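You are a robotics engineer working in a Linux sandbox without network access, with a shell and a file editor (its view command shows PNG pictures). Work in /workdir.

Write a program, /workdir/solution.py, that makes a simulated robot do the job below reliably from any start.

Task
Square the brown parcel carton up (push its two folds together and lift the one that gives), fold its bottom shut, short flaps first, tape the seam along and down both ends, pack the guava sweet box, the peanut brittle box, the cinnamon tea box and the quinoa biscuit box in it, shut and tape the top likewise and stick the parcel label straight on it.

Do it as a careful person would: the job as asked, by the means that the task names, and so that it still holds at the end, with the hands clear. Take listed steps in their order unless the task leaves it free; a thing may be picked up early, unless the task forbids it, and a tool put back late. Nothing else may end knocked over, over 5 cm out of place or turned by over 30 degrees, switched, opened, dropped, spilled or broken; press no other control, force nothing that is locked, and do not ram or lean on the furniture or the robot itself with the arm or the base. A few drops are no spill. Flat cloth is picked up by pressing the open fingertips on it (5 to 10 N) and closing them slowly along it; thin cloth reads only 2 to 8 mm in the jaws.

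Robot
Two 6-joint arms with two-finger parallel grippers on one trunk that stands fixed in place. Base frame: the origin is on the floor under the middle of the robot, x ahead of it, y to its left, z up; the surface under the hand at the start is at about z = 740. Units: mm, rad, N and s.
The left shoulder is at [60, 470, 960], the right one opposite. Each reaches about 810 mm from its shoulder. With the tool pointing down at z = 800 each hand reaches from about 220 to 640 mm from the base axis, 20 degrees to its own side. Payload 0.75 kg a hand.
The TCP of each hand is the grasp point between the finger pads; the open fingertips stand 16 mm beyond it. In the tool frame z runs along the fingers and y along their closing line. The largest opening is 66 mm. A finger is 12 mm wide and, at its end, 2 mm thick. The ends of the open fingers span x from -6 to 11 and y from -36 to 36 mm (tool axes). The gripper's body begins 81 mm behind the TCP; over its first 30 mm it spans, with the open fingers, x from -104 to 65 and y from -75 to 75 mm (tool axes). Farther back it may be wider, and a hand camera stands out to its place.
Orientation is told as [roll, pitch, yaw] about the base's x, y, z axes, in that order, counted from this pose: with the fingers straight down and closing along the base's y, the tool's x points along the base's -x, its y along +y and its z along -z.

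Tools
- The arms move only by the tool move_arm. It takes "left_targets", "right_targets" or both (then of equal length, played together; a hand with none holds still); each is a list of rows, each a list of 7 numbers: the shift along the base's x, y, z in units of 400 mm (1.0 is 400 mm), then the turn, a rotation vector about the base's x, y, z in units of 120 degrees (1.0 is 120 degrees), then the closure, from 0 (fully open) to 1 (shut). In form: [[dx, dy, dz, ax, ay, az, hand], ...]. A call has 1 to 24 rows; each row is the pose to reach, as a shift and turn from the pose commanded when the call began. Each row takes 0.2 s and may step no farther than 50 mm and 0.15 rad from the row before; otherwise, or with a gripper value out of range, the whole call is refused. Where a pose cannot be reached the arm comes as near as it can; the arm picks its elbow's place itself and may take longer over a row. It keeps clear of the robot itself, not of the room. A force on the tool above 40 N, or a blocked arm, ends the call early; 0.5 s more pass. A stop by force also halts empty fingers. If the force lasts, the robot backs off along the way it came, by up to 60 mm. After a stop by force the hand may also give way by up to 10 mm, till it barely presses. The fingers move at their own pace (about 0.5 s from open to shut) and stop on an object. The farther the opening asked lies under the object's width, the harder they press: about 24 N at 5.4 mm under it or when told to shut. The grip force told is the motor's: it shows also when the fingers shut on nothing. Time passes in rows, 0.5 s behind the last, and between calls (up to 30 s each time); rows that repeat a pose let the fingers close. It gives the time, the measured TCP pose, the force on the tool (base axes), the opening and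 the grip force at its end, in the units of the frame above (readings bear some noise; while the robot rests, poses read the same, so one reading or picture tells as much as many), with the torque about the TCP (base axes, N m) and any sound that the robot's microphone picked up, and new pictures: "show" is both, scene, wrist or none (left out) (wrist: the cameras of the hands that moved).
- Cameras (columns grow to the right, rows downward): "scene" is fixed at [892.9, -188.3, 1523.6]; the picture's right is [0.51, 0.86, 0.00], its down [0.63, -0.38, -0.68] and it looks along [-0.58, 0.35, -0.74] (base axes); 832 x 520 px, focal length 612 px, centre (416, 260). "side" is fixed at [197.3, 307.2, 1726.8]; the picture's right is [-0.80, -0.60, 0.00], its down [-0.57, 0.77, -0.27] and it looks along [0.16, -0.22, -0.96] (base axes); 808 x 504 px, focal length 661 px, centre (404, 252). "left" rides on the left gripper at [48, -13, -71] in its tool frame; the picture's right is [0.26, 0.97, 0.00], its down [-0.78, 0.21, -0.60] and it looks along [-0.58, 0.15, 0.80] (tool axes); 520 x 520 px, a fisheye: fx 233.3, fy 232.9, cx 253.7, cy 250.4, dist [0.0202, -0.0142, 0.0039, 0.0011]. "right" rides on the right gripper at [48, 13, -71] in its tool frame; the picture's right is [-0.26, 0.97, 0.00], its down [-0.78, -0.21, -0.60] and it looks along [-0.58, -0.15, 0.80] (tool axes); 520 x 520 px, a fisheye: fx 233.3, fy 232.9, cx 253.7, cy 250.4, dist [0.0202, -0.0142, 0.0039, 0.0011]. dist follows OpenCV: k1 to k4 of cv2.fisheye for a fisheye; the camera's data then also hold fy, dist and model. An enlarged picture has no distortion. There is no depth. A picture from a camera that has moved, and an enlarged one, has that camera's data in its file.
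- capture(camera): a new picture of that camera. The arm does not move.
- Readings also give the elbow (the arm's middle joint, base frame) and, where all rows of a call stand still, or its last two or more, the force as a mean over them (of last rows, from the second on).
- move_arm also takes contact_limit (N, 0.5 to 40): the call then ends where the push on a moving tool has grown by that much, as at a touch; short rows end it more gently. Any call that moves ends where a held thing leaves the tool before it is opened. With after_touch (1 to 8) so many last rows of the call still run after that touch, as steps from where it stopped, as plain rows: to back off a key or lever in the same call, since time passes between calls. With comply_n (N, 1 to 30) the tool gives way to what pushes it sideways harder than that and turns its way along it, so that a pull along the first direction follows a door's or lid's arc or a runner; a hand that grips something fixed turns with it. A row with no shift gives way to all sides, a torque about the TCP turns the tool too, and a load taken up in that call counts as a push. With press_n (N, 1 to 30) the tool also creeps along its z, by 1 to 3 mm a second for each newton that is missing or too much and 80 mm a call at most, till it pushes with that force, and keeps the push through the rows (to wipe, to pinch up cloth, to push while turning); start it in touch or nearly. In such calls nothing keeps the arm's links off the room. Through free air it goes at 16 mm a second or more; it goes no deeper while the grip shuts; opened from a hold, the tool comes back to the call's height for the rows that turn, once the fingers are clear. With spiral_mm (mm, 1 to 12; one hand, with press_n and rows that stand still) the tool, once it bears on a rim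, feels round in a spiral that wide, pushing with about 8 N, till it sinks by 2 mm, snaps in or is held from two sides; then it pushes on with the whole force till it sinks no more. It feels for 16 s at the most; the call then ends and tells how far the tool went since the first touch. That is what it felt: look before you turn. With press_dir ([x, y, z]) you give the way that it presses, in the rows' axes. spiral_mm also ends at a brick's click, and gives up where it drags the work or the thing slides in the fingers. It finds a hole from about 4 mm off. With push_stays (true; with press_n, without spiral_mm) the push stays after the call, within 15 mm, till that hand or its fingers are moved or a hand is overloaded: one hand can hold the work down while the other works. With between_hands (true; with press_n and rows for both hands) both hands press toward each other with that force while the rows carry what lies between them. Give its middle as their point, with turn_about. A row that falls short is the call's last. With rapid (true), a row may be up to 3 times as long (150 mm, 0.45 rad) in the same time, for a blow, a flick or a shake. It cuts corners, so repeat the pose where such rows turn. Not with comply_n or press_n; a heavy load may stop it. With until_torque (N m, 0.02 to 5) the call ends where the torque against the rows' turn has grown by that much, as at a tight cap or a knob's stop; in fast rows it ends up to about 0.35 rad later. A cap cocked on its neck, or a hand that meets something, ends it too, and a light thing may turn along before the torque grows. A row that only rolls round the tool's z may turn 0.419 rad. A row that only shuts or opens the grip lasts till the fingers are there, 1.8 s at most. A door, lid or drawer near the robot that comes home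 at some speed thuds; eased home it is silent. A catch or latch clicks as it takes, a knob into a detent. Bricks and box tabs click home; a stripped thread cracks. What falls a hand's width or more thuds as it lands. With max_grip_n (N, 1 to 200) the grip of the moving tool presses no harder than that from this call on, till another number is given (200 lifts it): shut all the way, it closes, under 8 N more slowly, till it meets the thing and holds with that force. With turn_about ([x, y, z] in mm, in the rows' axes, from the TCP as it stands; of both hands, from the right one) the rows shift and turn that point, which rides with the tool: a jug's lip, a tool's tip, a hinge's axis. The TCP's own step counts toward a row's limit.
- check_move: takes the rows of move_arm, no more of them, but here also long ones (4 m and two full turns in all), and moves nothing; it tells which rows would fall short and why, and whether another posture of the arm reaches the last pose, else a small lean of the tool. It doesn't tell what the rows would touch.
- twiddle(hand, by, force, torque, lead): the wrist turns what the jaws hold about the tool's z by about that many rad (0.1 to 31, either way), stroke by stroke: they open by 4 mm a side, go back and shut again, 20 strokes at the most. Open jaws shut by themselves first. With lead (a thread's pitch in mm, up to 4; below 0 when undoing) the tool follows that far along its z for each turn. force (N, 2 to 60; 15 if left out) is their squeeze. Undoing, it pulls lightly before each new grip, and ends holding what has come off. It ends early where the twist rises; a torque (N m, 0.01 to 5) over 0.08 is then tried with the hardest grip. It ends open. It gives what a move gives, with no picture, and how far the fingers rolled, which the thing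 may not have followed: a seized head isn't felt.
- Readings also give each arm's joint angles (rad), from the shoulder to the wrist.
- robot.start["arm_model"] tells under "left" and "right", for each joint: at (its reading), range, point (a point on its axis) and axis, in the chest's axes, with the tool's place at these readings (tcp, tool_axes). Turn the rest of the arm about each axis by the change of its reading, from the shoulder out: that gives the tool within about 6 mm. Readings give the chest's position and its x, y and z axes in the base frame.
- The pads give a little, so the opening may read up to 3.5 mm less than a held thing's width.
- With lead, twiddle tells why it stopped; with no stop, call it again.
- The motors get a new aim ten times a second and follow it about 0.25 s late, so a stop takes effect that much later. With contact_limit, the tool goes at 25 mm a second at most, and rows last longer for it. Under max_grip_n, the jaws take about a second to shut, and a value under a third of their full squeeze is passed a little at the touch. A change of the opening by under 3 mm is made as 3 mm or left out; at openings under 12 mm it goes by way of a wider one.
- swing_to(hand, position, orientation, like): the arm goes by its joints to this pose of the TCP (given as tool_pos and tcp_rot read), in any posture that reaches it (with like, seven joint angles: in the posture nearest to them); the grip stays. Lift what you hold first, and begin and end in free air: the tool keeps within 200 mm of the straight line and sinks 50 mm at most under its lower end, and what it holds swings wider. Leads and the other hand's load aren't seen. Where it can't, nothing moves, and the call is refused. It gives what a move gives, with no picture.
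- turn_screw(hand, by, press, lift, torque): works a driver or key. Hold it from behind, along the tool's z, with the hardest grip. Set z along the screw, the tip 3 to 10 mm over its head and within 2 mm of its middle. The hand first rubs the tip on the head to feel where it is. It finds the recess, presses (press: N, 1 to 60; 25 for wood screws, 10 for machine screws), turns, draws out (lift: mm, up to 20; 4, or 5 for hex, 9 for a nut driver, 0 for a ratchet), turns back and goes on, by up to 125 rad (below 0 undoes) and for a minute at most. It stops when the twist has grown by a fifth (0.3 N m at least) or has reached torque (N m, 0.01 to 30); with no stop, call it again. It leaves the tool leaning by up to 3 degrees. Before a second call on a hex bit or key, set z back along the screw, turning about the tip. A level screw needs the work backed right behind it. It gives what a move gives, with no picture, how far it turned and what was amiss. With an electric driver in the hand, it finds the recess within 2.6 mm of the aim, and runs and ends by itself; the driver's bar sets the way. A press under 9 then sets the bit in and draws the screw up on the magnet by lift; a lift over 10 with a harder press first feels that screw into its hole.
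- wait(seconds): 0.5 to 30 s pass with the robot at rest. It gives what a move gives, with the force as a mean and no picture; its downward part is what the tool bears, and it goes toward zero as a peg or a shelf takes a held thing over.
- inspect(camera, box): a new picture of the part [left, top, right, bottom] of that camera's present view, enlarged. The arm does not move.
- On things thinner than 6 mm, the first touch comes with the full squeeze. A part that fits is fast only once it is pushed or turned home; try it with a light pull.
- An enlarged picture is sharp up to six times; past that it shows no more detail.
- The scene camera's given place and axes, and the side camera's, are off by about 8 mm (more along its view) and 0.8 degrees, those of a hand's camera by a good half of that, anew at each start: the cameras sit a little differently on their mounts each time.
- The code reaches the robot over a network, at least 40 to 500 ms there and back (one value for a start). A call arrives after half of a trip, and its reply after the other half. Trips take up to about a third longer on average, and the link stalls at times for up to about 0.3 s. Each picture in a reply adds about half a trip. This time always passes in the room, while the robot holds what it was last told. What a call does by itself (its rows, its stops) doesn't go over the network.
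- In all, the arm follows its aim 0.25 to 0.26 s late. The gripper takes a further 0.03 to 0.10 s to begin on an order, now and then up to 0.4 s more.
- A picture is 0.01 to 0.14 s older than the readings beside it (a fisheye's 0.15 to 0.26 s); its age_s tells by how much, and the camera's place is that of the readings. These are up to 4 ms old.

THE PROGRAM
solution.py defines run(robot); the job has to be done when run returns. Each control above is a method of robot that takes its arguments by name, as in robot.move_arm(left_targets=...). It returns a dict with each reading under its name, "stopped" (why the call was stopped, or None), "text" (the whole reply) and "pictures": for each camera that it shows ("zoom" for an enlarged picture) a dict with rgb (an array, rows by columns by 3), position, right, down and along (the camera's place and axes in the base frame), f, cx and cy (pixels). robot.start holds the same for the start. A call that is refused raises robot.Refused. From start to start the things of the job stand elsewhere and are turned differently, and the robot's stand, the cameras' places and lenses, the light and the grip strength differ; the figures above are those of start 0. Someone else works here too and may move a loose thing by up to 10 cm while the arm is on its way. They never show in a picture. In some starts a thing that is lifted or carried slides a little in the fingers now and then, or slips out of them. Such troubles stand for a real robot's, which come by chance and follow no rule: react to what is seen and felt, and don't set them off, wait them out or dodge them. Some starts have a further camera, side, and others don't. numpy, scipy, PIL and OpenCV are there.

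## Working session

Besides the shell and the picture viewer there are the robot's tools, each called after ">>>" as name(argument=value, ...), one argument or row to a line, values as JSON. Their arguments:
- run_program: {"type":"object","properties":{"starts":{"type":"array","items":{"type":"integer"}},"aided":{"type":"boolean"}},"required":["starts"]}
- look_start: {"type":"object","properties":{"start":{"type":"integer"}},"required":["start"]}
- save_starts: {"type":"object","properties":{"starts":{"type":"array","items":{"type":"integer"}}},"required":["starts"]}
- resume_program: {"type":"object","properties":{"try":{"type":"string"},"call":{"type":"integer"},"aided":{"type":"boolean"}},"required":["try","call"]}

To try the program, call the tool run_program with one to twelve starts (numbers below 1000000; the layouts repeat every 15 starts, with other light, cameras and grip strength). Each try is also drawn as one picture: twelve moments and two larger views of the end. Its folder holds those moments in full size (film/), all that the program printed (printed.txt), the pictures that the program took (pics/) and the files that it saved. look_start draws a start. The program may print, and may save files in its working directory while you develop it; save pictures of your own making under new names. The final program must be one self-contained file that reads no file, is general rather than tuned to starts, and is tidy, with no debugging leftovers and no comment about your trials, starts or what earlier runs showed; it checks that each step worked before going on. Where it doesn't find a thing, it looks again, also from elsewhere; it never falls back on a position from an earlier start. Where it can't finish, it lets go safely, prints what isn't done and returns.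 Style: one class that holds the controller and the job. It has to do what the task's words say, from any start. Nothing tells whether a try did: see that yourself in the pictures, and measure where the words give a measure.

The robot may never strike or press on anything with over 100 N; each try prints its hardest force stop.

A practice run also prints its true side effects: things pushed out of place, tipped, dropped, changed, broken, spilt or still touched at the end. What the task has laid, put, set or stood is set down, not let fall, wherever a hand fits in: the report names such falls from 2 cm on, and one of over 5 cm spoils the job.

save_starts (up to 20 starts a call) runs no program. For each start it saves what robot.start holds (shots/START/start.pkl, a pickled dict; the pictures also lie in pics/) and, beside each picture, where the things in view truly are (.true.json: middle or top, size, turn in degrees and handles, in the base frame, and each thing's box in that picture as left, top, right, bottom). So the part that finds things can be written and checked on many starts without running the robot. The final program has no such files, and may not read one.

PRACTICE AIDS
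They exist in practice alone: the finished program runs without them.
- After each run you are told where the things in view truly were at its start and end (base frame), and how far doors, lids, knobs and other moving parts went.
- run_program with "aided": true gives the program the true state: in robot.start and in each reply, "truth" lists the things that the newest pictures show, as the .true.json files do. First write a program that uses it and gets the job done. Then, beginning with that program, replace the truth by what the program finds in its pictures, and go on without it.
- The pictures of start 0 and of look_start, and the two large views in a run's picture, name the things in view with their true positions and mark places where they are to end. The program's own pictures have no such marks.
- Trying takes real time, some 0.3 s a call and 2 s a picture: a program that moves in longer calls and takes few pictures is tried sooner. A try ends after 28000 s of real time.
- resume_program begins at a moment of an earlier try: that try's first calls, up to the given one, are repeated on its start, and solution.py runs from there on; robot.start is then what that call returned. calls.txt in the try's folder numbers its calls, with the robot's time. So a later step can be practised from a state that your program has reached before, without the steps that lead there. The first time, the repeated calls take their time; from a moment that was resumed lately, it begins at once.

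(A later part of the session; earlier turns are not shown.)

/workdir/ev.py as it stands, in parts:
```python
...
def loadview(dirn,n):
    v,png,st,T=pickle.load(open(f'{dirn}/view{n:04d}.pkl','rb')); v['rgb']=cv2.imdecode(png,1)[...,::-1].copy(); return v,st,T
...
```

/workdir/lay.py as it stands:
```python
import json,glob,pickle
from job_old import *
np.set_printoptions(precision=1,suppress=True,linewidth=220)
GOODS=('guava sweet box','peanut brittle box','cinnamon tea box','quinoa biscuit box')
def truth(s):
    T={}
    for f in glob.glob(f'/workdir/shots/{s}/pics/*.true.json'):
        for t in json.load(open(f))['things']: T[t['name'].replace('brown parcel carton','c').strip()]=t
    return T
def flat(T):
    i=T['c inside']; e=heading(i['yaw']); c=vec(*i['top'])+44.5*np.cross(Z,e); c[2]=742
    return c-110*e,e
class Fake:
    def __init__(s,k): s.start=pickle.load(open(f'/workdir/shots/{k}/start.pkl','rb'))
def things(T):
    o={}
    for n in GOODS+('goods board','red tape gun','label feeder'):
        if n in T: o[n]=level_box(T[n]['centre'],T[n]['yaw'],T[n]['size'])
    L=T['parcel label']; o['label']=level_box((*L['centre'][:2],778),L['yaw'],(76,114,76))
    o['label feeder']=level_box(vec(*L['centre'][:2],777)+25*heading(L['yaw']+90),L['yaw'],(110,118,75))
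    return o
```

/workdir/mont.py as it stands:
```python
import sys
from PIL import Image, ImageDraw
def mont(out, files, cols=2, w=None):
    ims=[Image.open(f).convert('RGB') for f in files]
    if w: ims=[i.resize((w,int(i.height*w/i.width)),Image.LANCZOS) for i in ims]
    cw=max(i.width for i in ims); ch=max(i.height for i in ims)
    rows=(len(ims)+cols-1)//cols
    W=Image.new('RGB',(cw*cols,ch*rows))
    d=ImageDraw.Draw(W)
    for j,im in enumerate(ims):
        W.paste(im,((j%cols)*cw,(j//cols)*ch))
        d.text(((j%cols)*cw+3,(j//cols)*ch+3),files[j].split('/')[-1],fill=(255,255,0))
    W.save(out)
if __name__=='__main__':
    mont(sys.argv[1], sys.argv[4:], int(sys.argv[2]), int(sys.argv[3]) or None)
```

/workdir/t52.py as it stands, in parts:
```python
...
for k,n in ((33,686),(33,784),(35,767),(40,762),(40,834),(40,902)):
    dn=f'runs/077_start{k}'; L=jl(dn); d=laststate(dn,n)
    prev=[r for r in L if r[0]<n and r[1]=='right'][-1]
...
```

```bash
cd /workdir; for k in 30 31 32 33 35 36 38 40; do echo "== $k"; grep -B2 -A3 "seems to have moved\|cannot be found" runs/077_start$k/log.txt | grep -v "carton 0\|==" | cut -c1-120; done
```

```text
== 30
 313   loca guava  0 [347.5 -57.8  86.2] moved [-0.5  0.2 -2. ] err [-0.5  1.2 -1.8] q82 s50 
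 317   conf guava  0 [375.8 -70.2  87.8] moved [ 28.2 -12.5   1.5] err [-0.2 -0.2 -0.2] q89 s95 
 317 TROUBLE the guava sweet box seems to have moved [('<lambda>', 1751), ('pack', 1552), ('carry', 1499)]
 326   loca guava  0 [375.8 -68.8  87.2] moved [ 0.   1.5 -0.5] err [-0.2  1.2 -0.8] q87 s75 
 329   conf guava  0 [376.8 -44.   87.2] moved [ 1.  24.8  0. ] err [ 0.8 26.  -0.8] q61 s72 
 329 TROUBLE the guava sweet box seems to have moved [('<lambda>', 1751), ('pack', 1549), ('hand_over', 1571)]
 336   loca guava  0 [376.  -69.2  88. ] moved [ -0.8 -25.2   0.8] err [0.  0.8 0. ] q87 s73 
 339   conf guava  0 [376.5 -44.2  87.1] moved [ 0.5 25.  -0.9] err [ 0.5 25.8 -0.9] q56 s79 
== 31
 475   loca cinnam 0 [408.5  92.5  71.2] moved [ 23.5 -17.5   1.2] err [ 19.5 -20.5   1.2] q64 s91 
 478   conf cinnam 0 [394.  120.8  69.5] moved [-14.5  28.2  -1.8] err [ 5.   7.8 -0.5] q62 s94 
 478 TROUBLE the cinnamon tea box seems to have moved [('<lambda>', 1751), ('pack', 1552), ('carry', 1499)]
 487   loca cinnam 0 [407.5  90.2  71.6] moved [ 13.5 -30.5   2.1] err [ 18.5 -22.8   1.6] q63 s91 
 490   conf cinnam 0 [394.2 121.2  70.1] moved [-13.2  31.   -1.5] err [5.2 8.2 0.1] q69 s95 
--
 502   loca cinnam 0 [404.5  92.   69.5] moved [-3.   1.8 -2.1] err [ 13.5 -16.    0.5] q65 s89 
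 505   conf cinnam None [404.5  92.   69.5] moved [0. 0. 0.] err [ 13.5 -16.    0.5] q27 s94 
 505 TROUBLE the cinnamon tea box seems to have moved [('<lambda>', 1751), ('pack', 1552), ('carry', 1499)]
 514   loca cinnam 0 [404.8  91.2  70.1] moved [ 0.2 -0.8  0.6] err [ 13.8 -16.8   1.1] q71 s90 
 517   conf cinnam 0 [384.8 118.5  68.6] moved [-20.   27.2  -1.5] err [-6.2 10.5 -0.4] q57 s93 
 517 TROUBLE the cinnamon tea box seems to have moved [('<lambda>', 1751), ('pack', 1552), ('carry', 1499)]
 536   loca cinnam 0 [411.8  82.5  72. ] moved [ 27.  -36.    3.4] err [ 20.8 -25.5   3. ] q63 s91 
 539   conf cinnam None [411.8  82.5  72. ] moved [0. 0. 0.] err [ 20.8 -25.5   3. ] q43 s94 
 539 TROUBLE the cinnamon tea box seems to have moved [('<lambda>', 1751), ('pack', 1552), ('carry', 1499)]
 539 FAILED pack the cinnamon tea box the cinnamon tea box seems to have moved
 542 END stage 13 t=1281
== 32
 722   loca label 0 [536.5 -27.2  -1.8] moved [ 0.   0.2 -0.4] err [ 0.5  0.8 -0.8] q83 s71 
 726   conf label None [536.5 -27.2  -1.8] moved [0. 0. 0.] err [ 0.5  0.8 -0.8] q60 s0 
 726 TROUBLE the label seems to have moved [('take_label', 96), ('take_label', 1607), ('confirm', 946)]
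 735   loca label 0 [536.8 -27.2  -1.6] moved [0.2 0.  0.1] err [ 0.8  0.8 -0.6] q83 s41 
 739   conf label 0 [538.8 -29.2  -1. ] moved [ 2.  -2.   0.6] err [ 2.8 -1.2  0. ] q79 s61 
== 33
 344   loca guava  0 [393.  85.  69.] moved [ 8. -5. -1.] err [ 8. -2. -1.] q51 s77 
 347   conf guava  0 [385.5  86.8  69.6] moved [-7.5  1.8  0.6] err [ 0.5 -0.2 -0.4] q84 s96 
 347 TROUBLE the guava sweet box seems to have moved [('<lambda>', 1751), ('pack', 1552), ('carry', 1499)]
 356   loca guava  0 [388.2  86.8  67.9] moved [ 2.8  0.  -1.8] err [ 3.2 -0.2 -2.1] q55 s76 
 359   conf guava  0 [385.5  86.5  70. ] moved [-2.8 -0.2  2.1] err [ 0.5 -0.5  0. ] q81 s96 
--
 450   loca cinnam 0 [389.2  93.8  71.9] moved [4.2 3.8 1.9] err [ 3.2 -1.2  1.9] q61 s76 
 453   conf cinnam 0 [471.2  49.8  78.6] moved [ 82.  -44.    6.8] err [ 3.2 -4.2  5.6] q53 s69 
 453 TROUBLE the cinnamon tea box seems to have moved [('<lambda>', 1751), ('pack', 1552), ('carry', 1499)]
 462   loca cinnam 0 [471.   53.5  72.8] moved [-0.2  3.8 -5.9] err [ 3.  -0.5 -0.2] q62 s76 
 466   conf cinnam 0 [469.   54.2  72.8] moved [-2.   0.8  0. ] err [ 1.   0.2 -0.2] q88 s95 
--
 699   loca gun 0 [517.5 483.6 -37.5] moved [  69.  -119.2  -51. ] err [-60.6   2.9 -25.5] q49 s78 
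 702   conf gun 0 [569.  447.6 -11.4] moved [ 51.5 -36.   26.1] err [ -9.1 -30.1   0.6] q79 s80 
 702 TROUBLE the gun seems to have moved [('tape', 1400), ('take_gun', 1356), ('confirm', 946)]
 709   tape False 3 51 99 99 103 100 89 79 70 71 76 80 65 50 27 9 8 22 12 5 11
 709   tape True 87 84 93 98
== 35
 406   loca guava  0 [ 410.8 -126.2   81.1] moved [ 6.   2.  -0.2] err [5.8 0.8 0.1] q66 s64 
 410   conf guava  0 [ 402.5 -129.5   80.9] moved [-8.2 -3.2 -0.2] err [-2.5 -2.5 -0.1] q95 s93 
 410 TROUBLE the guava sweet box seems to have moved [('<lambda>', 1751), ('pack', 1549), ('hand_over', 1571)]
 418   loca guava  0 [ 406.5 -127.5   81.8] moved [4.  2.  0.9] err [ 1.5 -0.5  0.8] q80 s71 
 422   conf guava  0 [ 402.8 -129.5   80.9] moved [-3.8 -2.  -0.9] err [-2.2 -2.5 -0.1] q94 s97 
--
 439   loca guava  0 [395.  113.   70.6] moved [10.   3.   0.6] err [ 8.  -3.   0.6] q61 s69 
 442   conf guava  0 [386.  116.   70.1] moved [-9.   3.  -0.5] err [-1.   0.   0.1] q80 s95 
 442 TROUBLE the guava sweet box seems to have moved [('<lambda>', 1751), ('pack', 1552), ('carry', 1499)]
 451   loca guava  0 [392.  114.   67.6] moved [ 6.  -2.  -2.5] err [ 5.  -2.  -2.4] q51 s52 
 454   conf guava  0 [386.5 116.8  70.9] moved [-5.5  2.8  3.2] err [-0.5  0.8  0.9] q80 s95 
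--
 543   loca cinnam 0 [334.3 -77.5  78. ] moved [ -9.  -45.   -2.6] err [ 4.3 -6.5 -4. ] q70 s90 
 547   conf cinnam 0 [328.8 -73.5  82.4] moved [-5.5  4.   4.4] err [-1.2 -2.5  0.4] q66 s92 
 547 TROUBLE the cinnamon tea box seems to have moved [('<lambda>', 1751), ('pack', 1552), ('carry', 1499)]
 556   loca cinnam 0 [337.3 -69.5  77.4] moved [ 8.5  4.  -5. ] err [ 7.3  1.5 -4.6] q73 s91 
 560   conf cinnam 0 [327.3 -75.5  81.9] moved [-10.   -6.    4.5] err [-2.7 -4.5 -0.1] q62 s95 
 560 TROUBLE the cinnamon tea box seems to have moved [('<lambda>', 1751), ('pack', 1549), ('hand_over', 1571)]
 568   loca cinnam 0 [338.8 -69.8  74.8] moved [11.5  5.8 -7.1] err [ 8.8  1.2 -7.2] q70 s91 
 572   conf cinnam 0 [326.8 -76.3  83. ] moved [-12.   -6.5   8.2] err [-3.2 -5.3  1. ] q64 s94 
== 36
 746   loca label None [534.  -77.   -0.8] moved [0. 0. 0.] err [ 5.   1.  -0.8] q49 s0 
 748   loca label None [534.  -77.   -0.8] moved [0. 0. 0.] err [ 5.   1.  -0.8] q60 s0 
 748 TROUBLE the label cannot be found [('take_label', 96), ('take_label', 1602), ('locate', 931)]
 755   loca label 0 [531.5 -78.8  -0.6] moved [-2.5 -1.8  0.1] err [ 2.5 -0.8 -0.6] q83 s65 
 759   conf label None [531.5 -78.8  -0.6] moved [0. 0. 0.] err [ 2.5 -0.8 -0.6] q49 s0 
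 759 TROUBLE the label seems to have moved [('take_label', 96), ('take_label', 1607), ('confirm', 946)]
 767   loca label 0 [531.5 -78.5  -1. ] moved [ 0.   0.2 -0.4] err [ 2.5 -0.5 -1. ] q82 s74 
 771   conf label 0 [528.  -76.   -0.9] moved [-3.5  2.5  0.1] err [-1.   2.  -0.9] q88 s42 
== 38
 414   loca cinnam 0 [ 510.5 -113.    68.8] moved [ 1. -1. -1.] err [ 1.5 -1.  -0.2] q79 s81 
 418   conf cinnam 0 [ 436. -119.   68.] moved [-74.5  -6.   -0.8] err [-10.   2.   1.] q68 s88 
 418 TROUBLE the cinnamon tea box seems to have moved [('<lambda>', 1751), ('pack', 1549), ('hand_over', 1571)]
 426   loca cinnam 0 [ 448.  -122.    67.4] moved [12.  -3.  -0.6] err [ 2.  -1.   0.4] q85 s81 
 430   conf cinnam 0 [ 446.5 -122.    67.4] moved [-1.5  0.   0. ] err [ 0.5 -1.   0.4] q93 s95 
--
 447   loca cinnam 0 [393.   90.   67.8] moved [ 8.   0.  -2.2] err [ 7.  -2.  -2.2] q59 s80 
 450   conf cinnam 0 [386.2  91.5  70.2] moved [-6.8  1.5  2.5] err [ 0.2 -0.5  0.2] q91 s95 
 450 TROUBLE the cinnamon tea box seems to have moved [('<lambda>', 1751), ('pack', 1552), ('carry', 1499)]
 459   loca cinnam 0 [389.   91.2  68.1] moved [ 2.8 -0.2 -2.1] err [ 3.  -0.8 -1.9] q69 s79 
 462   conf cinnam 0 [386.   91.5  70. ] moved [-3.   0.2  1.9] err [ 0.  -0.5  0. ] q90 s93 
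== 40
 406 TROUBLE the carton seems to have moved [('<lambda>', 1750), ('stand_up', 1147), ('confirm', 946)]
 429   loca carton 1 [433.5 339.  -19.2] moved [ 3.5 11.  -7.2] err [ 0.6  2.  -0.9] q69 s98 wall 90/90 b:?,90,?,90 t:0,
```

```bash
cd /workdir; sed -n '/== 11 /,/== 16/p' runs/077_start37/log.txt | cut -c1-170; grep -E "carry|grasp|release" runs/077_start37/moves.txt | awk '$1>360 && $1<600' | cut -c1-150
```

```text
 373 == 11 pack the guava sweet box t=857/1040
 377   loca carton 0 [433.8 338.  -18.2] moved [ 0.   0.8 -0.2] err [2.1 1.7 0.1] q65 s98 wall 89/89 b:?,90,?,90 t:0,0,1,1
 387   loca carton 0 [427.2 331.5 -13.1] moved [-2.8  3.5 -1.1] err [1.2 1.5 0.3] q63 s98 wall 89/89 b:?,90,?,90 t:-1,0,1,1
 390   loca guava  0 [ 373.2 -262.    73.6] moved [3.8 0.  1.4] err [3.2 0.  1.6] q69 s83 
 394   conf guava  0 [ 369.2 -261.8   72.1] moved [-4.   0.2 -1.5] err [-0.8  0.2  0.1] q93 s97 
 407   loca carton 0 [427.8 330.8 -12.9] moved [ 0.5 -0.8  0.2] err [1.7 0.8 0.6] q63 s98 wall 89/89 b:?,90,?,90 t:-1,0,1,1
 411   loca guava  0 [384.   69.  101.5] moved [-1.  -1.   1.5] err [ 1.  -1.   1.5] q77 s88 
 414   conf guava  0 [382.5  68.8 100.8] moved [-1.5 -0.2 -0.8] err [-0.5 -1.2  0.8] q88 s97 
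 424   inside guava  True 0.13 [ 9.3  6.7 -1.9]
 424 == 12 pack the peanut brittle box t=960/1147
 429   loca carton 0 [423.2 339.   -9.8] moved [-4.5  8.2  3.1] err [1.3 1.2 0.2] q69 s96 wall 89/89 b:?,90,?,90 t:-1,0,0,-1
 439   loca carton 0 [427.8 331.2 -13.6] moved [-2.2  3.2 -1.6] err [1.  1.  0.1] q67 s96 wall 89/89 b:?,90,?,90 t:-0,0,0,-1
 442   loca peanut 0 [ 404.  -156.2   71.6] moved [ 0.  -1.  -1.2] err [ 0.  -0.2 -0.4] q79 s76 
 446   conf peanut 0 [ 403.5 -155.2   72.6] moved [-0.5  1.   1. ] err [-0.5  0.8  0.6] q95 s88 
 459   loca carton 0 [427.2 330.2 -13.4] moved [-0.5 -1.   0.2] err [0.5 0.  0.4] q67 s96 wall 89/89 b:?,90,?,90 t:-0,0,0,-1
 463   loca peanut 0 [384.   67.2 100.5] moved [-1.  -2.8  0.5] err [ 1.  -0.8  0.5] q79 s75 
 466   conf peanut 0 [382.5  66.8  98.8] moved [-1.5 -0.5 -1.8] err [-0.5 -1.2 -1.2] q92 s89 
 476   inside peanut True 0.22 [  0.5  -2.  176.6]
 476 == 13 pack the cinnamon tea box t=1071/1257
 481   loca carton 0 [420.8 327.5 -16.2] moved [-6.5 -2.8 -2.9] err [0.7 0.4 0. ] q71 s94 wall 89/89 b:?,90,?,90 t:-0,0,-1,-1
 484   loca cinnam 0 [ 287.8 -235.2   72.4] moved [0.8 0.8 0. ] err [-0.2  0.8  0.4] q89 s88 
 488   conf cinnam 0 [ 287.5 -235.8   72. ] moved [-0.2 -0.5 -0.4] err [-0.5  0.2  0. ] q94 s92 
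 501   loca carton 0 [421.5 328.  -16.4] moved [ 0.8  0.5 -0.1] err [ 1.4  0.9 -0.1] q70 s94 wall 89/89 b:?,90,?,90 t:-0,0,-1,-1
 505   loca cinnam 0 [383.   68.  101.1] moved [-2.  -2.   1.1] err [ 1.  -1.   1.1] q78 s84 
 508   conf cinnam 0 [381.8  67.8 100.1] moved [-1.2 -0.2 -1. ] err [-0.2 -1.2  0.1] q88 s94 
 518   inside cinnam True 0.30 [-9.2 -0.5  1.6]
 518 == 14 pack the quinoa biscuit box t=1165/1346
 523   loca carton 0 [427.  328.5 -18.4] moved [ 5.5  0.5 -2. ] err [ 1.5  0.7 -0.4] q69 s93 wall 89/89 b:?,90,?,90 t:-0,0,-1,-1
 533   loca carton 0 [424.  330.  -15.2] moved [-6.   2.  -3.2] err [1.5 1.  0.2] q70 s93 wall 89/89 b:?,90,?,90 t:-0,0,-1,-1
 536   loca quinoa 0 [ 323.  -129.5   73.1] moved [ 1.5 -0.5  0.8] err [1.  0.5 1.1] q79 s87 
 540   conf quinoa 0 [ 321.2 -129.    72.2] moved [-1.8  0.5 -0.9] err [-0.8  1.   0.2] q93 s93 
 553   loca carton 0 [423.2 330.  -15.1] moved [-0.8  0.   0.1] err [0.7 1.  0.3] q70 s93 wall 89/89 b:?,90,?,90 t:-0,0,-1,-1
 557   loca quinoa 0 [387.5  71.  100.1] moved [2.5 1.  0.1] err [ 1.5 -1.   0.1] q76 s80 
 560   conf quinoa 0 [386.2  70.2  99.2] moved [-1.2 -0.8 -0.9] err [ 0.2 -1.8 -0.8] q89 s94 
 570   inside quinoa True 0.46 [ -7.3  -1.5 177.9]
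 570 == 15 fold the top's short flaps t=1277/1455
 575   loca carton 0 [430.  324.2 -12.2] moved [ 6.8 -5.8  2.9] err [0.9 0.2 0.3] q68 s92 wall 89/89 b:?,90,?,90 t:-0,0,-1,-1
 585   loca carton 0 [413.5 258.2 -13. ] moved [-1.5  0.2 -1. ] err [ 1.3  0.5 -0. ] q70 s92 wall 89/89 b:?,90,?,90 t:-0,0,-1,-1
 599   loca carton 1 [413.2 259.  -12.9] moved [-0.2  0.8  0.1] err [1.  1.2 0.1] q68 s90 wall 89/89 b:?,90,?,90 t:48,46,-1,-1
 599 == 16 crease the top's left flap t=1351/1524
363 grasp 1667 | l [-72.3   1.3 156.2] lag [-0.8  1.3  0.9] F [-1.2 -1.7  7.4] w 3.5 
367 release 1677 | l [ 74.3  66.3 129.1] lag [1.4 2.4 6.1] F [-0.7 -0.6  9.9] w 26.4 
380 grasp 1667 | l [ -1.  111.6  22.7] lag [-0.9 -0.3 -3.3] F [-3.  -1.2 -0.2] w 2.3 
382 release 1677 | l [-13.8 100.6  24.8] lag [-1.2  0.1 -1.2] F [-0.6 -0.7 -0.7] w 39.4 
395 carry 1501 | r [  77.1 -589.6  -75.4] lag [-1.4 -1.5 -0.1] F [0.7 0.8 2. ] w 66.1 
396 grasp 1667 | r [  77.  -590.2  -76.3] lag [-1.5 -2.2 -1. ] F [-0.3 -0.6  3.3] w 49.6 
397 carry 1506 | r [  75.3 -589.8  -16.8] lag [-3.  -1.7 -1.5] F [-0.1  0.9 -5.3] w 49.6 
399 carry 1508 | r [  15.2 -265.3  -77.9] lag [-1.8 -3.5 -5.6] F [1.1 0.6 4.9] w 49.6 
400 carry 1511 | r [  15.2 -261.9  -82.9] lag [-1.8 -0.3  2.4] F [-1.  -3.4 10.5] w 49.6 
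401 release 1677 | r [  14.  -264.4  -91.8] lag [-2.9 -2.6 -6.5] F [-1.2 -3.8  2.4] w 57.4 
402 carry 1514 | r [  14.3 -263.9  -31.4] lag [-2.5 -2.  -7. ] F [ 1.5  2.2 -3.9] w 57.4 
415 carry 1501 | l [  17.1 -272.7  -85.3] lag [-0.8  1.1 -0.8] F [0.9 0.5 1.8] w 66.1 
416 grasp 1667 | l [  16.1 -271.6  -88.3] lag [-1.8  2.1 -3.9] F [-0.2  0.7  2.9] w 49.6 
417 carry 1506 | l [  17.4 -273.4  -29.3] lag [-0.4  0.3 -4.9] F [ 3.1 -1.8 -5.7] w 49.6 
420 carry 1508 | l [ 33.7  36.4 -57.2] lag [ 0.4 -2.5  0.7] F [-3.4  0.6  1.7] w 49.6 
421 carry 1511 | l [ 34.7  36.2 -68.2] lag [ 0.4 -2.7  0.7] F [-3.8  0.2  1.7] w 49.6 
422 release 1677 | l [ 34.9  36.3 -68.1] lag [ 0.5 -2.6  0.8] F [-0.4  0.6  0.6] w 57.4 
423 carry 1514 | l [ 23.8  39.5 139.4] lag [-0.6  0.5  2.3] F [ 0.4  0.8 -2.4] w 57.4 
432 grasp 1667 | l [ -1.  111.8  25.3] lag [-1.  -0.1 -0.7] F [ 2.  -0.5  5.4] w 2.3 
434 release 1677 | l [ 12.5 102.9  25.5] lag [-0.3  0.8 -0.5] F [0.2 0.3 0.3] w 39.4 
447 carry 1501 | r [  91.7 -477.1  -78.4] lag [ 0.4 -1.5 -0.2] F [0.3 0.9 2.1] w 65.5 
448 grasp 1667 | r [  91.  -477.4  -79.4] lag [-0.2 -1.7 -1.1] F [1.  0.4 3.2] w 44.4 
449 carry 1506 | r [  91.2 -478.   -20.4] lag [ 0.1 -2.3 -2.1] F [ 0.4  0.4 -5.7] w 44.4 
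451 carry 1508 | r [  18.8 -262.9  -74. ] lag [-0.1 -1.7  1.2] F [0.5 2.2 2.2] w 44.4 
452 carry 1511 | r [  18.  -264.5  -88.6] lag [-0.8 -3.2 -0.4] F [-2.7 -8.2  2.5] w 44.4 
453 release 1677 | r [  17.4 -263.7  -89.3] lag [-1.4 -2.4 -1.1] F [ -4.  -10.    0.9] w 52.5 
454 carry 1514 | r [  18.1 -262.5  -27.1] lag [-0.7 -1.2  0.1] F [ 1.5  3.2 -4.2] w 52.5 
467 carry 1501 | l [  21.5 -274.7  -86.7] lag [0.7 0.4 0.8] F [-1.2  0.6  1.4] w 66.1 
468 grasp 1667 | l [  20.9 -274.9  -89.4] lag [ 0.1  0.1 -2. ] F [-0.3 -0.1  4. ] w 44.4 
469 carry 1506 | l [  23.1 -275.9  -29.1] lag [ 2.3 -0.9 -1.7] F [ 1.1 -0.6 -4.4] w 44.4 
472 carry 1508 | l [ 35.2 -42.4 -56.5] lag [ 2.9 -3.4  5.1] F [-6.4 -0.5 10. ] w 45.5 
473 carry 1511 | l [ 38.  -41.9 -65.6] lag [ 4.6 -2.9  7. ] F [-6.6 -0.8 12.8] w 45.8 
474 release 1677 | l [ 37.8 -39.3 -69.2] lag [ 4.4 -0.4  3.4] F [-2.1  0.8  3.3] w 52.5 
475 carry 1514 | l [ 24.9 -37.6 134.5] lag [1.6 1.4 1.1] F [ 1.6 -0.1 -3.4] w 51.9 
489 carry 1501 | r [  29.9 -578.   -74.6] lag [ 0.1 -2.8 -1.3] F [-0.5 -0.8  1.9] w 66.1 
490 grasp 1667 | r [  28.9 -578.4  -75.2] lag [-0.8 -3.2 -2. ] F [0.9 0.3 0.2] w 49.0 
491 carry 1506 | r [  30.7 -576.8  -13.3] lag [ 1.1 -1.7 -0.1] F [-0.   0.4 -5. ] w 49.0 
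493 carry 1508 | r [  35.  -258.4  -73.3] lag [-1.4 -3.6 -3.1] F [0.5 1.2 0.9] w 49.0 
494 carry 1511 | r [  34.6 -258.   -85. ] lag [-1.7 -3.1 -1.7] F [-3.3 -8.8  5.2] w 49.0 
495 release 1677 | r [  34.2 -257.9  -87.7] lag [-2.2 -3.  -4.4] F [-1.  -2.8  2.4] w 57.1 
496 carry 1514 | r [  34.4 -256.4  -25.9] lag [-1.9 -1.5 -3.6] F [ 0.3  2.4 -3.4] w 57.1 
509 carry 1501 | l [  37.5 -269.9  -81.1] lag [-1.8 -1.   1.3] F [ 0.6 -1.4  2. ] w 65.8 
510 grasp 1667 | l [  36.2 -268.4  -84.8] lag [-3.   0.4 -2.3] F [-1.8  1.   4. ] w 49.0 
511 carry 1506 | l [  38.5 -269.8  -24. ] lag [-0.8 -0.9 -1.6] F [ 1.3 -1.5 -3.3] w 49.0 
514 carry 1508 | l [-31.4  39.  -55.4] lag [1.  0.1 0.8] F [ 0.5 -0.6  2.9] w 49.0 
515 carry 1511 | l [-32.2  38.9 -64.7] lag [ 1.1 -0.   2.5] F [-1.4 -0.4  5.2] w 49.0 
516 release 1677 | l [-33.6  39.2 -67.7] lag [-0.1  0.2 -0.6] F [-3.7 -0.6  1.8] w 57.1 
517 carry 1514 | l [-22.6  38.5 139.9] lag [ 0.8 -0.4  1. ] F [ 0.2 -0.3 -3. ] w 56.8 
526 grasp 1667 | l [ -0.7 112.2  26.5] lag [-0.8  0.2  0.5] F [-1.2 -0.8  6. ] w 2.3 
528 release 1677 | l [ -9.7 110.3  26.7] lag [-0.3 -1.5  0.7] F [ 0.5 -0.3  0.5] w 39.4 
541 carry 1501 | r [  22.1 -468.6  -77.4] lag [ 0.2 -1.7 -0.2] F [0.3 0.9 2.5] w 66.1 
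542 grasp 1667 | r [  20.8 -469.1  -78.5] lag [-0.9 -2.1 -1.3] F [-0.1 -2.5  3. ] w 44.1 
543 carry 1506 | r [  21.3 -468.9  -18.2] lag [-0.4 -1.9 -0.9] F [ 0.5  1.  -5.2] w 43.8 
545 carry 1508 | r [  30.7 -257.7  -75.8] lag [ 1.1  0.8 -1.5] F [0.4 1.7 1.6] w 43.8 
546 carry 1511 | r [  30.7 -256.4  -82.6] lag [1.1 2.  4.6] F [0.5 1.1 7.5] w 44.1 
547 release 1677 | r [  29.  -257.9  -88.7] lag [-0.5  0.5 -1.5] F [-1.  -3.2  1.8] w 51.9 
548 carry 1514 | r [  28.6 -258.9  -27.8] lag [-0.9 -0.3 -1.6] F [-0.1  2.8 -3.6] w 51.9 
561 carry 1501 | l [  34.6 -267.9  -84.5] lag [-1.2  0.7  2. ] F [-0.1 -1.3  1.9] w 66.1 
562 grasp 1667 | l [  33.9 -267.1  -88.7] lag [-1.9  1.5 -2.3] F [ 1.2 -0.4  1.7] w 44.1 
563 carry 1506 | l [  35.7 -267.7  -28.2] lag [-0.1  0.9 -1.7] F [ 0.8 -1.2 -4.6] w 44.1 
566 carry 1508 | l [-32.6 -38.5 -61.6] lag [-0.8  0.4 -0.8] F [-0.5 -0.   2.2] w 44.1 
567 carry 1511 | l [-32.9 -38.1 -72.9] lag [-0.1  0.8 -1.1] F [1.4 0.8 0.7] w 44.1 
568 release 1677 | l [-33.1 -38.6 -73. ] lag [-0.3  0.4 -1.2] F [1.4 0.8 5.7] w 51.6 
569 carry 1514 | l [-23.3 -39.1 133.1] lag [-0.4 -0.2 -1.2] F [ 2.1  0.  -2.9] w 51.9 
578 grasp 1667 | l [ -1.7 111.8  25.1] lag [-1.8 -0.1 -0.9] F [ 1.4 -1.   5.6] w 2.3 
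580 release 1677 | l [-3.  42.4 25.7] lag [-1.9 -1.6 -0.3] F [ 1.3 -0.3 -1.9] w 39.4 
```

```bash
cd /workdir; cat > t53.py <<'E'
from ev import *
ims=[]
for a in sys.argv[1:]:
    k,n=a.split(':'); dn=f'runs/{k}' if '_' in k else f'runs/077_start{k}'
    v,st,T=loadview(dn,int(n)); im=v['rgb'][...,::-1].copy(); cv2.putText(im,a,(5,20),0,.6,(0,255,255),2); ims.append(im)
    print(a,{k[:6]:(np.round(t['centre']).tolist(),t.get('yaw')) for k,t in T.items() if 'box' in k})
while len(ims)%3 and len(ims)>3: ims.append(ims[0]*0)
cv2.imwrite('v/m.png',np.vstack([np.hstack(ims[i:i+3]) for i in range(0,len(ims),3)]))
E
python3 t53.py 37:424 37:476 37:518 37:570 37:575 37:599
```

```text
37:424 {'guava ': ([472.0, 361.0, 766.0], 79.0), 'peanut': ([404.0, -156.0, 766.0], 72.0), 'cinnam': ([288.0, -236.0, 769.0], 72.0), 'quinoa': ([322.0, -130.0, 767.0], 72.0)}
37:476 {'guava ': ([472.0, 345.0, 766.0], 72.0), 'peanut': ([456.0, 276.0, 784.0], -100.0), 'cinnam': ([288.0, -236.0, 769.0], 72.0), 'quinoa': ([322.0, -130.0, 767.0], 72.0)}
37:518 {'guava ': ([479.0, 344.0, 766.0], 70.0), 'peanut': ([460.0, 276.0, 784.0], -103.0), 'cinnam': ([402.0, 387.0, 767.0], 72.0), 'quinoa': ([322.0, -130.0, 767.0], 72.0)}
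37:570 {'guava ': ([480.0, 344.0, 766.0], 76.0), 'peanut': ([470.0, 265.0, 781.0], -103.0), 'cinnam': ([402.0, 379.0, 767.0], 77.0), 'quinoa': ([378.0, 296.0, 765.0], -103.0)}
37:575 {'guava ': ([480.0, 344.0, 766.0], 76.0), 'peanut': ([470.0, 265.0, 781.0], -103.0), 'cinnam': ([402.0, 379.0, 767.0], 77.0), 'quinoa': ([378.0, 296.0, 765.0], -103.0)}
37:599 {'guava ': ([463.0, 278.0, 766.0], 75.0), 'peanut': ([453.0, 199.0, 781.0], -103.0), 'cinnam': ([385.0, 313.0, 767.0], 77.0), 'quinoa': ([361.0, 230.0, 765.0], -104.0)}
```

View /workdir/v/m.png

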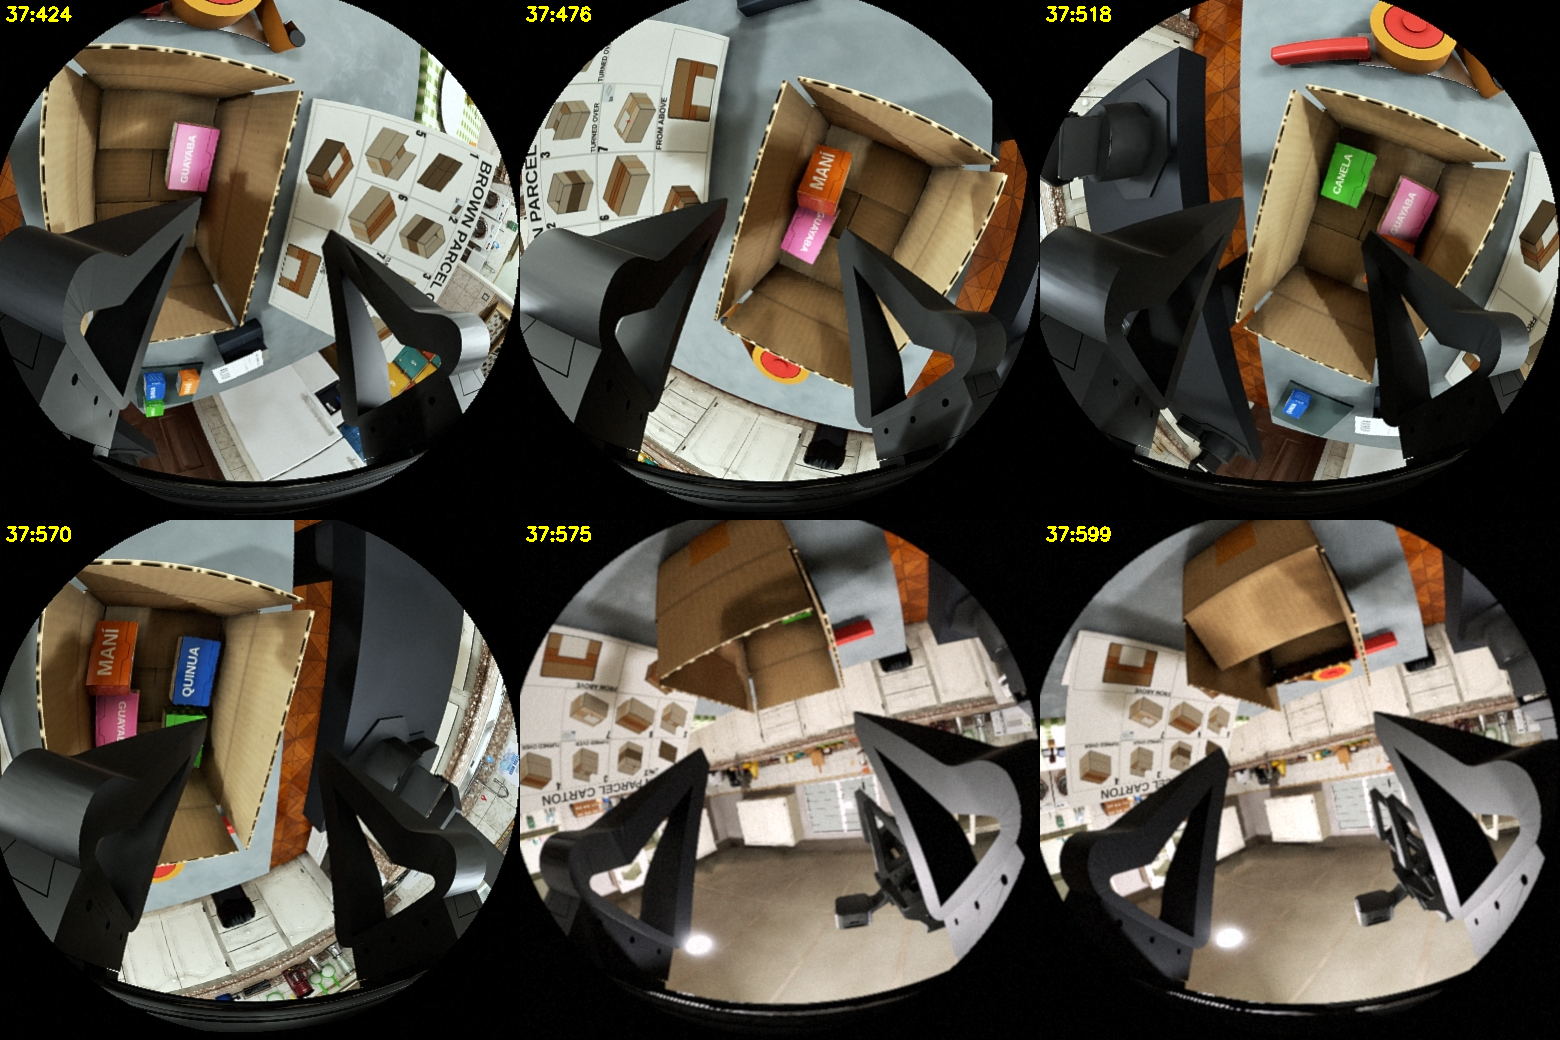

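```bash
cd /workdir; sed -n '/== 12 /,/== 14/p' runs/077_start31/log.txt | cut -c1-150 | head -24; echo; sed -n '/== 13 /,/== 15/p' runs/077_start35/log.txt | cut -c1-150; grep -E "carry|grasp|release" runs/077_start35/moves.txt | awk '$1>560 && $1<660' | cut -c1-150
```

```text
 368 == 12 pack the peanut brittle box t=896/1045
 373   loca carton 0 [424.8 337.8 -10.9] moved [-4.2  7.8  3. ] err [ 0.8  1.8 -0. ] q63 s93 wall 88/88 b:?,90,?,90 t:0,0,0,-1
 376   loca peanut 0 [ 340.  -104.5   76.9] moved [ 1.  -1.   0.8] err [0.  0.5 0.9] q92 s82 
 380   conf peanut 0 [ 341.  -105.    75.9] moved [ 1.  -0.5 -1. ] err [ 1.   0.  -0.1] q94 s90 
 393   loca carton 0 [423.  337.5 -10. ] moved [-1.8 -0.2  0.9] err [-1.   1.5  0.8] q61 s93 wall 88/88 b:?,90,?,90 t:0,0,0,-1
 397   loca peanut 0 [442.2 246.2 166.6] moved [ 57.2 136.2  66.6] err [ 56.2 137.2  66.6] q45 s96 
 397 TROUBLE neither hand can take the peanut brittle box [('<lambda>', 1751), ('pack', 1549), ('hand_over', 1568)]
 400   loca peanut None [442.2 246.2 166.6] moved [0. 0. 0.] err [ 56.2 137.2  66.6] q31 s95 
 402   loca peanut None [442.2 246.2 166.6] moved [0. 0. 0.] err [ 56.2 137.2  66.6] q27 s88 
 404   loca peanut None [442.2 246.2 166.6] moved [0. 0. 0.] err [ 56.2 137.2  66.6] q22 s95 
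 404   inside peanut True 0.00 [ 56.2 137.2 246.6]
 404 == 13 pack the cinnamon tea box t=974/1117
 409   loca carton 0 [423.  337.5 -10.2] moved [ 0.   0.  -0.2] err [-1.   1.5  0.6] q60 s93 wall 88/88 b:?,90,?,90 t:0,0,0,-1
 412   loca cinnam 0 [450.5 -17.   74.8] moved [ 0.  -1.  -1.8] err [ 0.5  0.  -1.2] q77 s89 
 415   conf cinnam 0 [447.5 -17.   77.5] moved [-3.   0.   2.8] err [-2.5  0.   1.5] q76 s94 
 420 TROUBLE the cinnamon tea box has come down on something [('<lambda>', 1751), ('pack', 1549), ('hand_over', 1571)]
 429   loca carton 0 [424.5 337.8 -10.6] moved [ 1.5  0.2 -0.4] err [0.5 1.8 0.2] q62 s93 wall 88/88 b:?,90,?,90 t:0,0,0,-1
 432   loca cinnam 0 [448.5 -17.   78. ] moved [1.  0.  0.5] err [0.5 0.  0. ] q81 s87 
 436   conf cinnam 0 [449.2 -16.8  78. ] moved [0.8 0.2 0. ] err [1.2 0.2 0. ] q90 s94 
 441 TROUBLE the cinnamon tea box has come down on something [('<lambda>', 1751), ('pack', 1549), ('hand_over', 1571)]
 451   loca carton 0 [423.  337.   -9.8] moved [-1.5 -0.8  0.9] err [-1.   1.   1.1] q61 s93 wall 88/88 b:?,90,?,90 t:0,0,0,-1
 454   loca cinnam 0 [450.5 -16.8  77.1] moved [ 1.2  0.  -0.9] err [-0.5  0.2 -0.9] q81 s87 
 458   conf cinnam 0 [451.2 -16.2  78.1] moved [0.8 0.5 1. ] err [0.2 0.8 0.1] q90 s94 
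 471   loca carton 0 [423.5 337.5 -10.6] moved [ 0.5  0.5 -0.9] err [-0.5  1.5  0.2] q60 s93 wall 88/88 b:?,90,?,90 t:0,0,0,-1

 507 == 13 pack the cinnamon tea box t=1295/1426
 512   loca carton 0 [414.5 333.  -14.6] moved [-10.8  -4.   -4.5] err [-0.5  2.  -0.6] q68 s94 wall 89/89 b:?,90,?,90 t:-0,0,-1,-1
 522   loca carton 0 [423.  331.8 -14.8] moved [-7.   3.8 -2.8] err [ 0.   2.3 -0.2] q69 s95 wall 88/88 b:?,90,?,90 t:-0,0,-1,-1
 525   loca cinnam 0 [ 321.8 -113.8   81.6] moved [ 2.   1.  -0.1] err [ 1.8 -0.8  0.6] q91 s87 
 529   conf cinnam 0 [ 317.5 -116.8   80.6] moved [-4.2 -3.  -1. ] err [-2.5 -3.8 -0.4] q95 s95 
 533 !! stopped in row 5 (right hand): the held thing left the tool; the commanded pose is now the measured one
 534 TROUBLE the cinnamon tea box has slipped from the right hand [('<lambda>', 1751), ('pack', 1549), ('hand_over', 1571)]
 540   loca carton 0 [423.2 332.2 -14.9] moved [ 0.2  0.5 -0.1] err [ 0.3  2.8 -0.3] q69 s95 wall 88/88 b:?,90,?,90 t:-0,0,-1,-1
 543   loca cinnam 0 [334.3 -77.5  78. ] moved [ -9.  -45.   -2.6] err [ 4.3 -6.5 -4. ] q70 s90 
 547   conf cinnam 0 [328.8 -73.5  82.4] moved [-5.5  4.   4.4] err [-1.2 -2.5  0.4] q66 s92 
 547 TROUBLE the cinnamon tea box seems to have moved [('<lambda>', 1751), ('pack', 1552), ('carry', 1499)]
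 553   loca carton 0 [423.5 331.5 -15. ] moved [ 0.2 -0.8 -0.1] err [ 0.5  2.  -0.5] q68 s94 wall 88/88 b:?,90,90,90 t:-0,0,-1,-1
 556   loca cinnam 0 [337.3 -69.5  77.4] moved [ 8.5  4.  -5. ] err [ 7.3  1.5 -4.6] q73 s91 
 560   conf cinnam 0 [327.3 -75.5  81.9] moved [-10.   -6.    4.5] err [-2.7 -4.5 -0.1] q62 s95 
 560 TROUBLE the cinnamon tea box seems to have moved [('<lambda>', 1751), ('pack', 1549), ('hand_over', 1571)]
 565   loca carton 0 [423.5 332.  -15. ] moved [0.  0.5 0. ] err [ 0.5  2.5 -0.5] q68 s95 wall 88/88 b:?,90,?,90 t:-0,0,-1,-1
 568   loca cinnam 0 [338.8 -69.8  74.8] moved [11.5  5.8 -7.1] err [ 8.8  1.2 -7.2] q70 s91 
 572   conf cinnam 0 [326.8 -76.3  83. ] moved [-12.   -6.5   8.2] err [-3.2 -5.3  1. ] q64 s94 
 573 !! stopped in row 6 (right hand): the force on the tool passed its limit at 40 N (the readings are from after the stop); the commanded pose is no
 573 TROUBLE a move was cut short (stopped in row 6 (right hand): the force on the tool passed its limit at 40 N (the readings are from after the stop
 580   loca carton 0 [423.5 332.2 -15. ] moved [0.  0.2 0. ] err [ 0.5  2.8 -0.5] q69 s95 wall 88/88 b:?,90,?,90 t:-0,0,-1,-1
 583   loca cinnam 0 [336.3 -73.8  77.1] moved [-2.5 -4.   2.4] err [ 6.3  0.2 -2.9] q74 s92 
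 587   conf cinnam 0 [329.3 -77.5  80.5] moved [-7.  -3.8  3.4] err [-0.7 -3.5  0.5] q61 s92 
 597   inside cinnam True 0.14 [ -6.6  21.  178. ]
 597 == 14 pack the quinoa biscuit box t=1514/1631
 602   loca carton 0 [430.  331.  -16.4] moved [ 6.5 -1.2 -1.4] err [ 0.5  1.5 -0.4] q68 s93 wall 88/88 b:?,90,?,90 t:-0,0,-1,-1
 605   loca quinoa 0 [338.8  -2.5  81.1] moved [ 1.8  0.  -0.5] err [ 0.8 -0.5  0.1] q78 s87 
 609   conf quinoa 0 [336.8  -1.   80.8] moved [-2.   1.5 -0.4] err [-1.2  1.  -0.2] q82 s95 
 619   inside quinoa True 0.43 [ -0.3 -10.4 177.6]
 619 == 15 fold the top's short flaps t=1576/1693
573 carry 1501 | r [  21.8 -389.   -16.3] lag [0. 0. 0.] F [-0.2  0.4  4.8] w 65.8 
588 carry 1501 | l [  18.3 -407.4  -74.9] lag [-2.1 -1.7 -1.5] F [-2.5  3.1  1.5] w 65.9 
589 grasp 1667 | l [  18.1 -406.8  -78. ] lag [-2.3 -1.1 -4.5] F [ 2.4 -3.   2.8] w 49.1 
590 carry 1506 | l [  18.3 -407.2  -17. ] lag [-2.  -1.5 -3.5] F [ 0.7  0.2 -3.6] w 49.1 
593 carry 1508 | l [-30.9  39.2 -54.6] lag [1.5 0.2 1.5] F [0.5 0.8 2. ] w 49.1 
594 carry 1511 | l [-31.1  38.9 -65.4] lag [ 2.3 -0.   1.7] F [-0.5  0.2  4.6] w 49.1 
595 release 1677 | l [-31.5  38.9 -67.7] lag [ 2.  -0.1 -0.6] F [2.6 0.5 1.3] w 57.1 
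596 carry 1514 | l [-23.3  37.7 140.1] lag [ 0.2 -1.3  1.1] F [ 0.2  0.1 -3.1] w 57.1 
610 carry 1501 | l [   4.9 -355.2  -77.9] lag [-0.4 -1.4 -0.4] F [ 1.9 -1.3  2.5] w 65.9 
611 grasp 1667 | l [   2.7 -352.4  -82.8] lag [-2.4  1.3 -5.4] F [-7.1  8.8  1.5] w 43.8 
612 carry 1506 | l [   3.3 -353.3  -21.1] lag [-1.9  0.4 -3.7] F [ 1.6 -1.5 -3.4] w 43.8 
615 carry 1508 | l [-28.9 -41.4 -57.8] lag [ 2.8 -2.4  3. ] F [ 2.3 -0.7  7.8] w 43.7 
616 carry 1511 | l [-31.7 -41.1 -66.4] lag [ 1.1 -2.1  5.3] F [ 1.4 -0.1 12.9] w 45.2 
617 release 1677 | l [-31.7 -40.4 -71.4] lag [ 1.  -1.5  0.4] F [ 2.5 -0.6  3.4] w 52.5 
618 carry 1514 | l [-23.3 -38.7 133.3] lag [-0.4  0.2 -0.9] F [ 1.1 -1.  -2.9] w 52.5 
627 grasp 1667 | l [ -0.  111.5  24.6] lag [-0.  -0.6 -1.4] F [ 1.8 -0.5  8. ] w 2.4 
629 release 1677 | l [-8.2 38.  24.7] lag [-0.2 -1.1 -1.3] F [ 2.7 -0.  -3. ] w 39.3 
```

```bash
cd /workdir; cat t24.py; python3 t24.py runs/077_start30/find0329gu.pkl runs/077_start33/find0344gu.pkl runs/077_start38/find0447ci.pkl runs/077_start35/find0568ci.pkl runs/077_start35/find0572ci.pkl runs/077_start31/find0397pe.pkl
```

```text
from ev import *
outs=[]
for i,f in enumerate(sys.argv[1:]):
    d,name,views,shapes,radius,T,who=loadfind(f); old=d.places[name].copy()
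    maps=[d.evidence(v,COLOURS[name]) for v in views]
    ParcelPacker.find(d,name,views,shapes,radius)
    overlay(d,views,placed(d.places[name],d.shapes[name]),f'v/o{i}.png',maps,placed(old,shapes[0])); outs.append(f'v/o{i}.png')
    print(old,d.places[name],d.agreement(views,maps,placed(old,shapes[0])),d.agreement(views,maps,placed(d.places[name],shapes[0])))
os.system('python3 mont.py v/m.png 1 1000 '+' '.join(outs))
[375.8 -68.8  87.2] [376.8 -44.   87.2] 987.8623488611192 2396.1562154705753
[385.  90.  70.] [393.  85.  69.] 2344.547894384945 2862.132360752905
[385.  90.  70.] [393.   90.   67.8] 3088.5580650717025 3551.4988686591387
[327.3 -75.5  81.9] [338.8 -69.8  74.8] 2777.0331128649414 4502.258539527655
[338.8 -69.8  74.8] [326.8 -76.3  83. ] 4173.017106624786 8240.915449196938
[385. 110. 100.] [442.2 246.2 166.6] 1034.2743943361565 4504.194997906685
```

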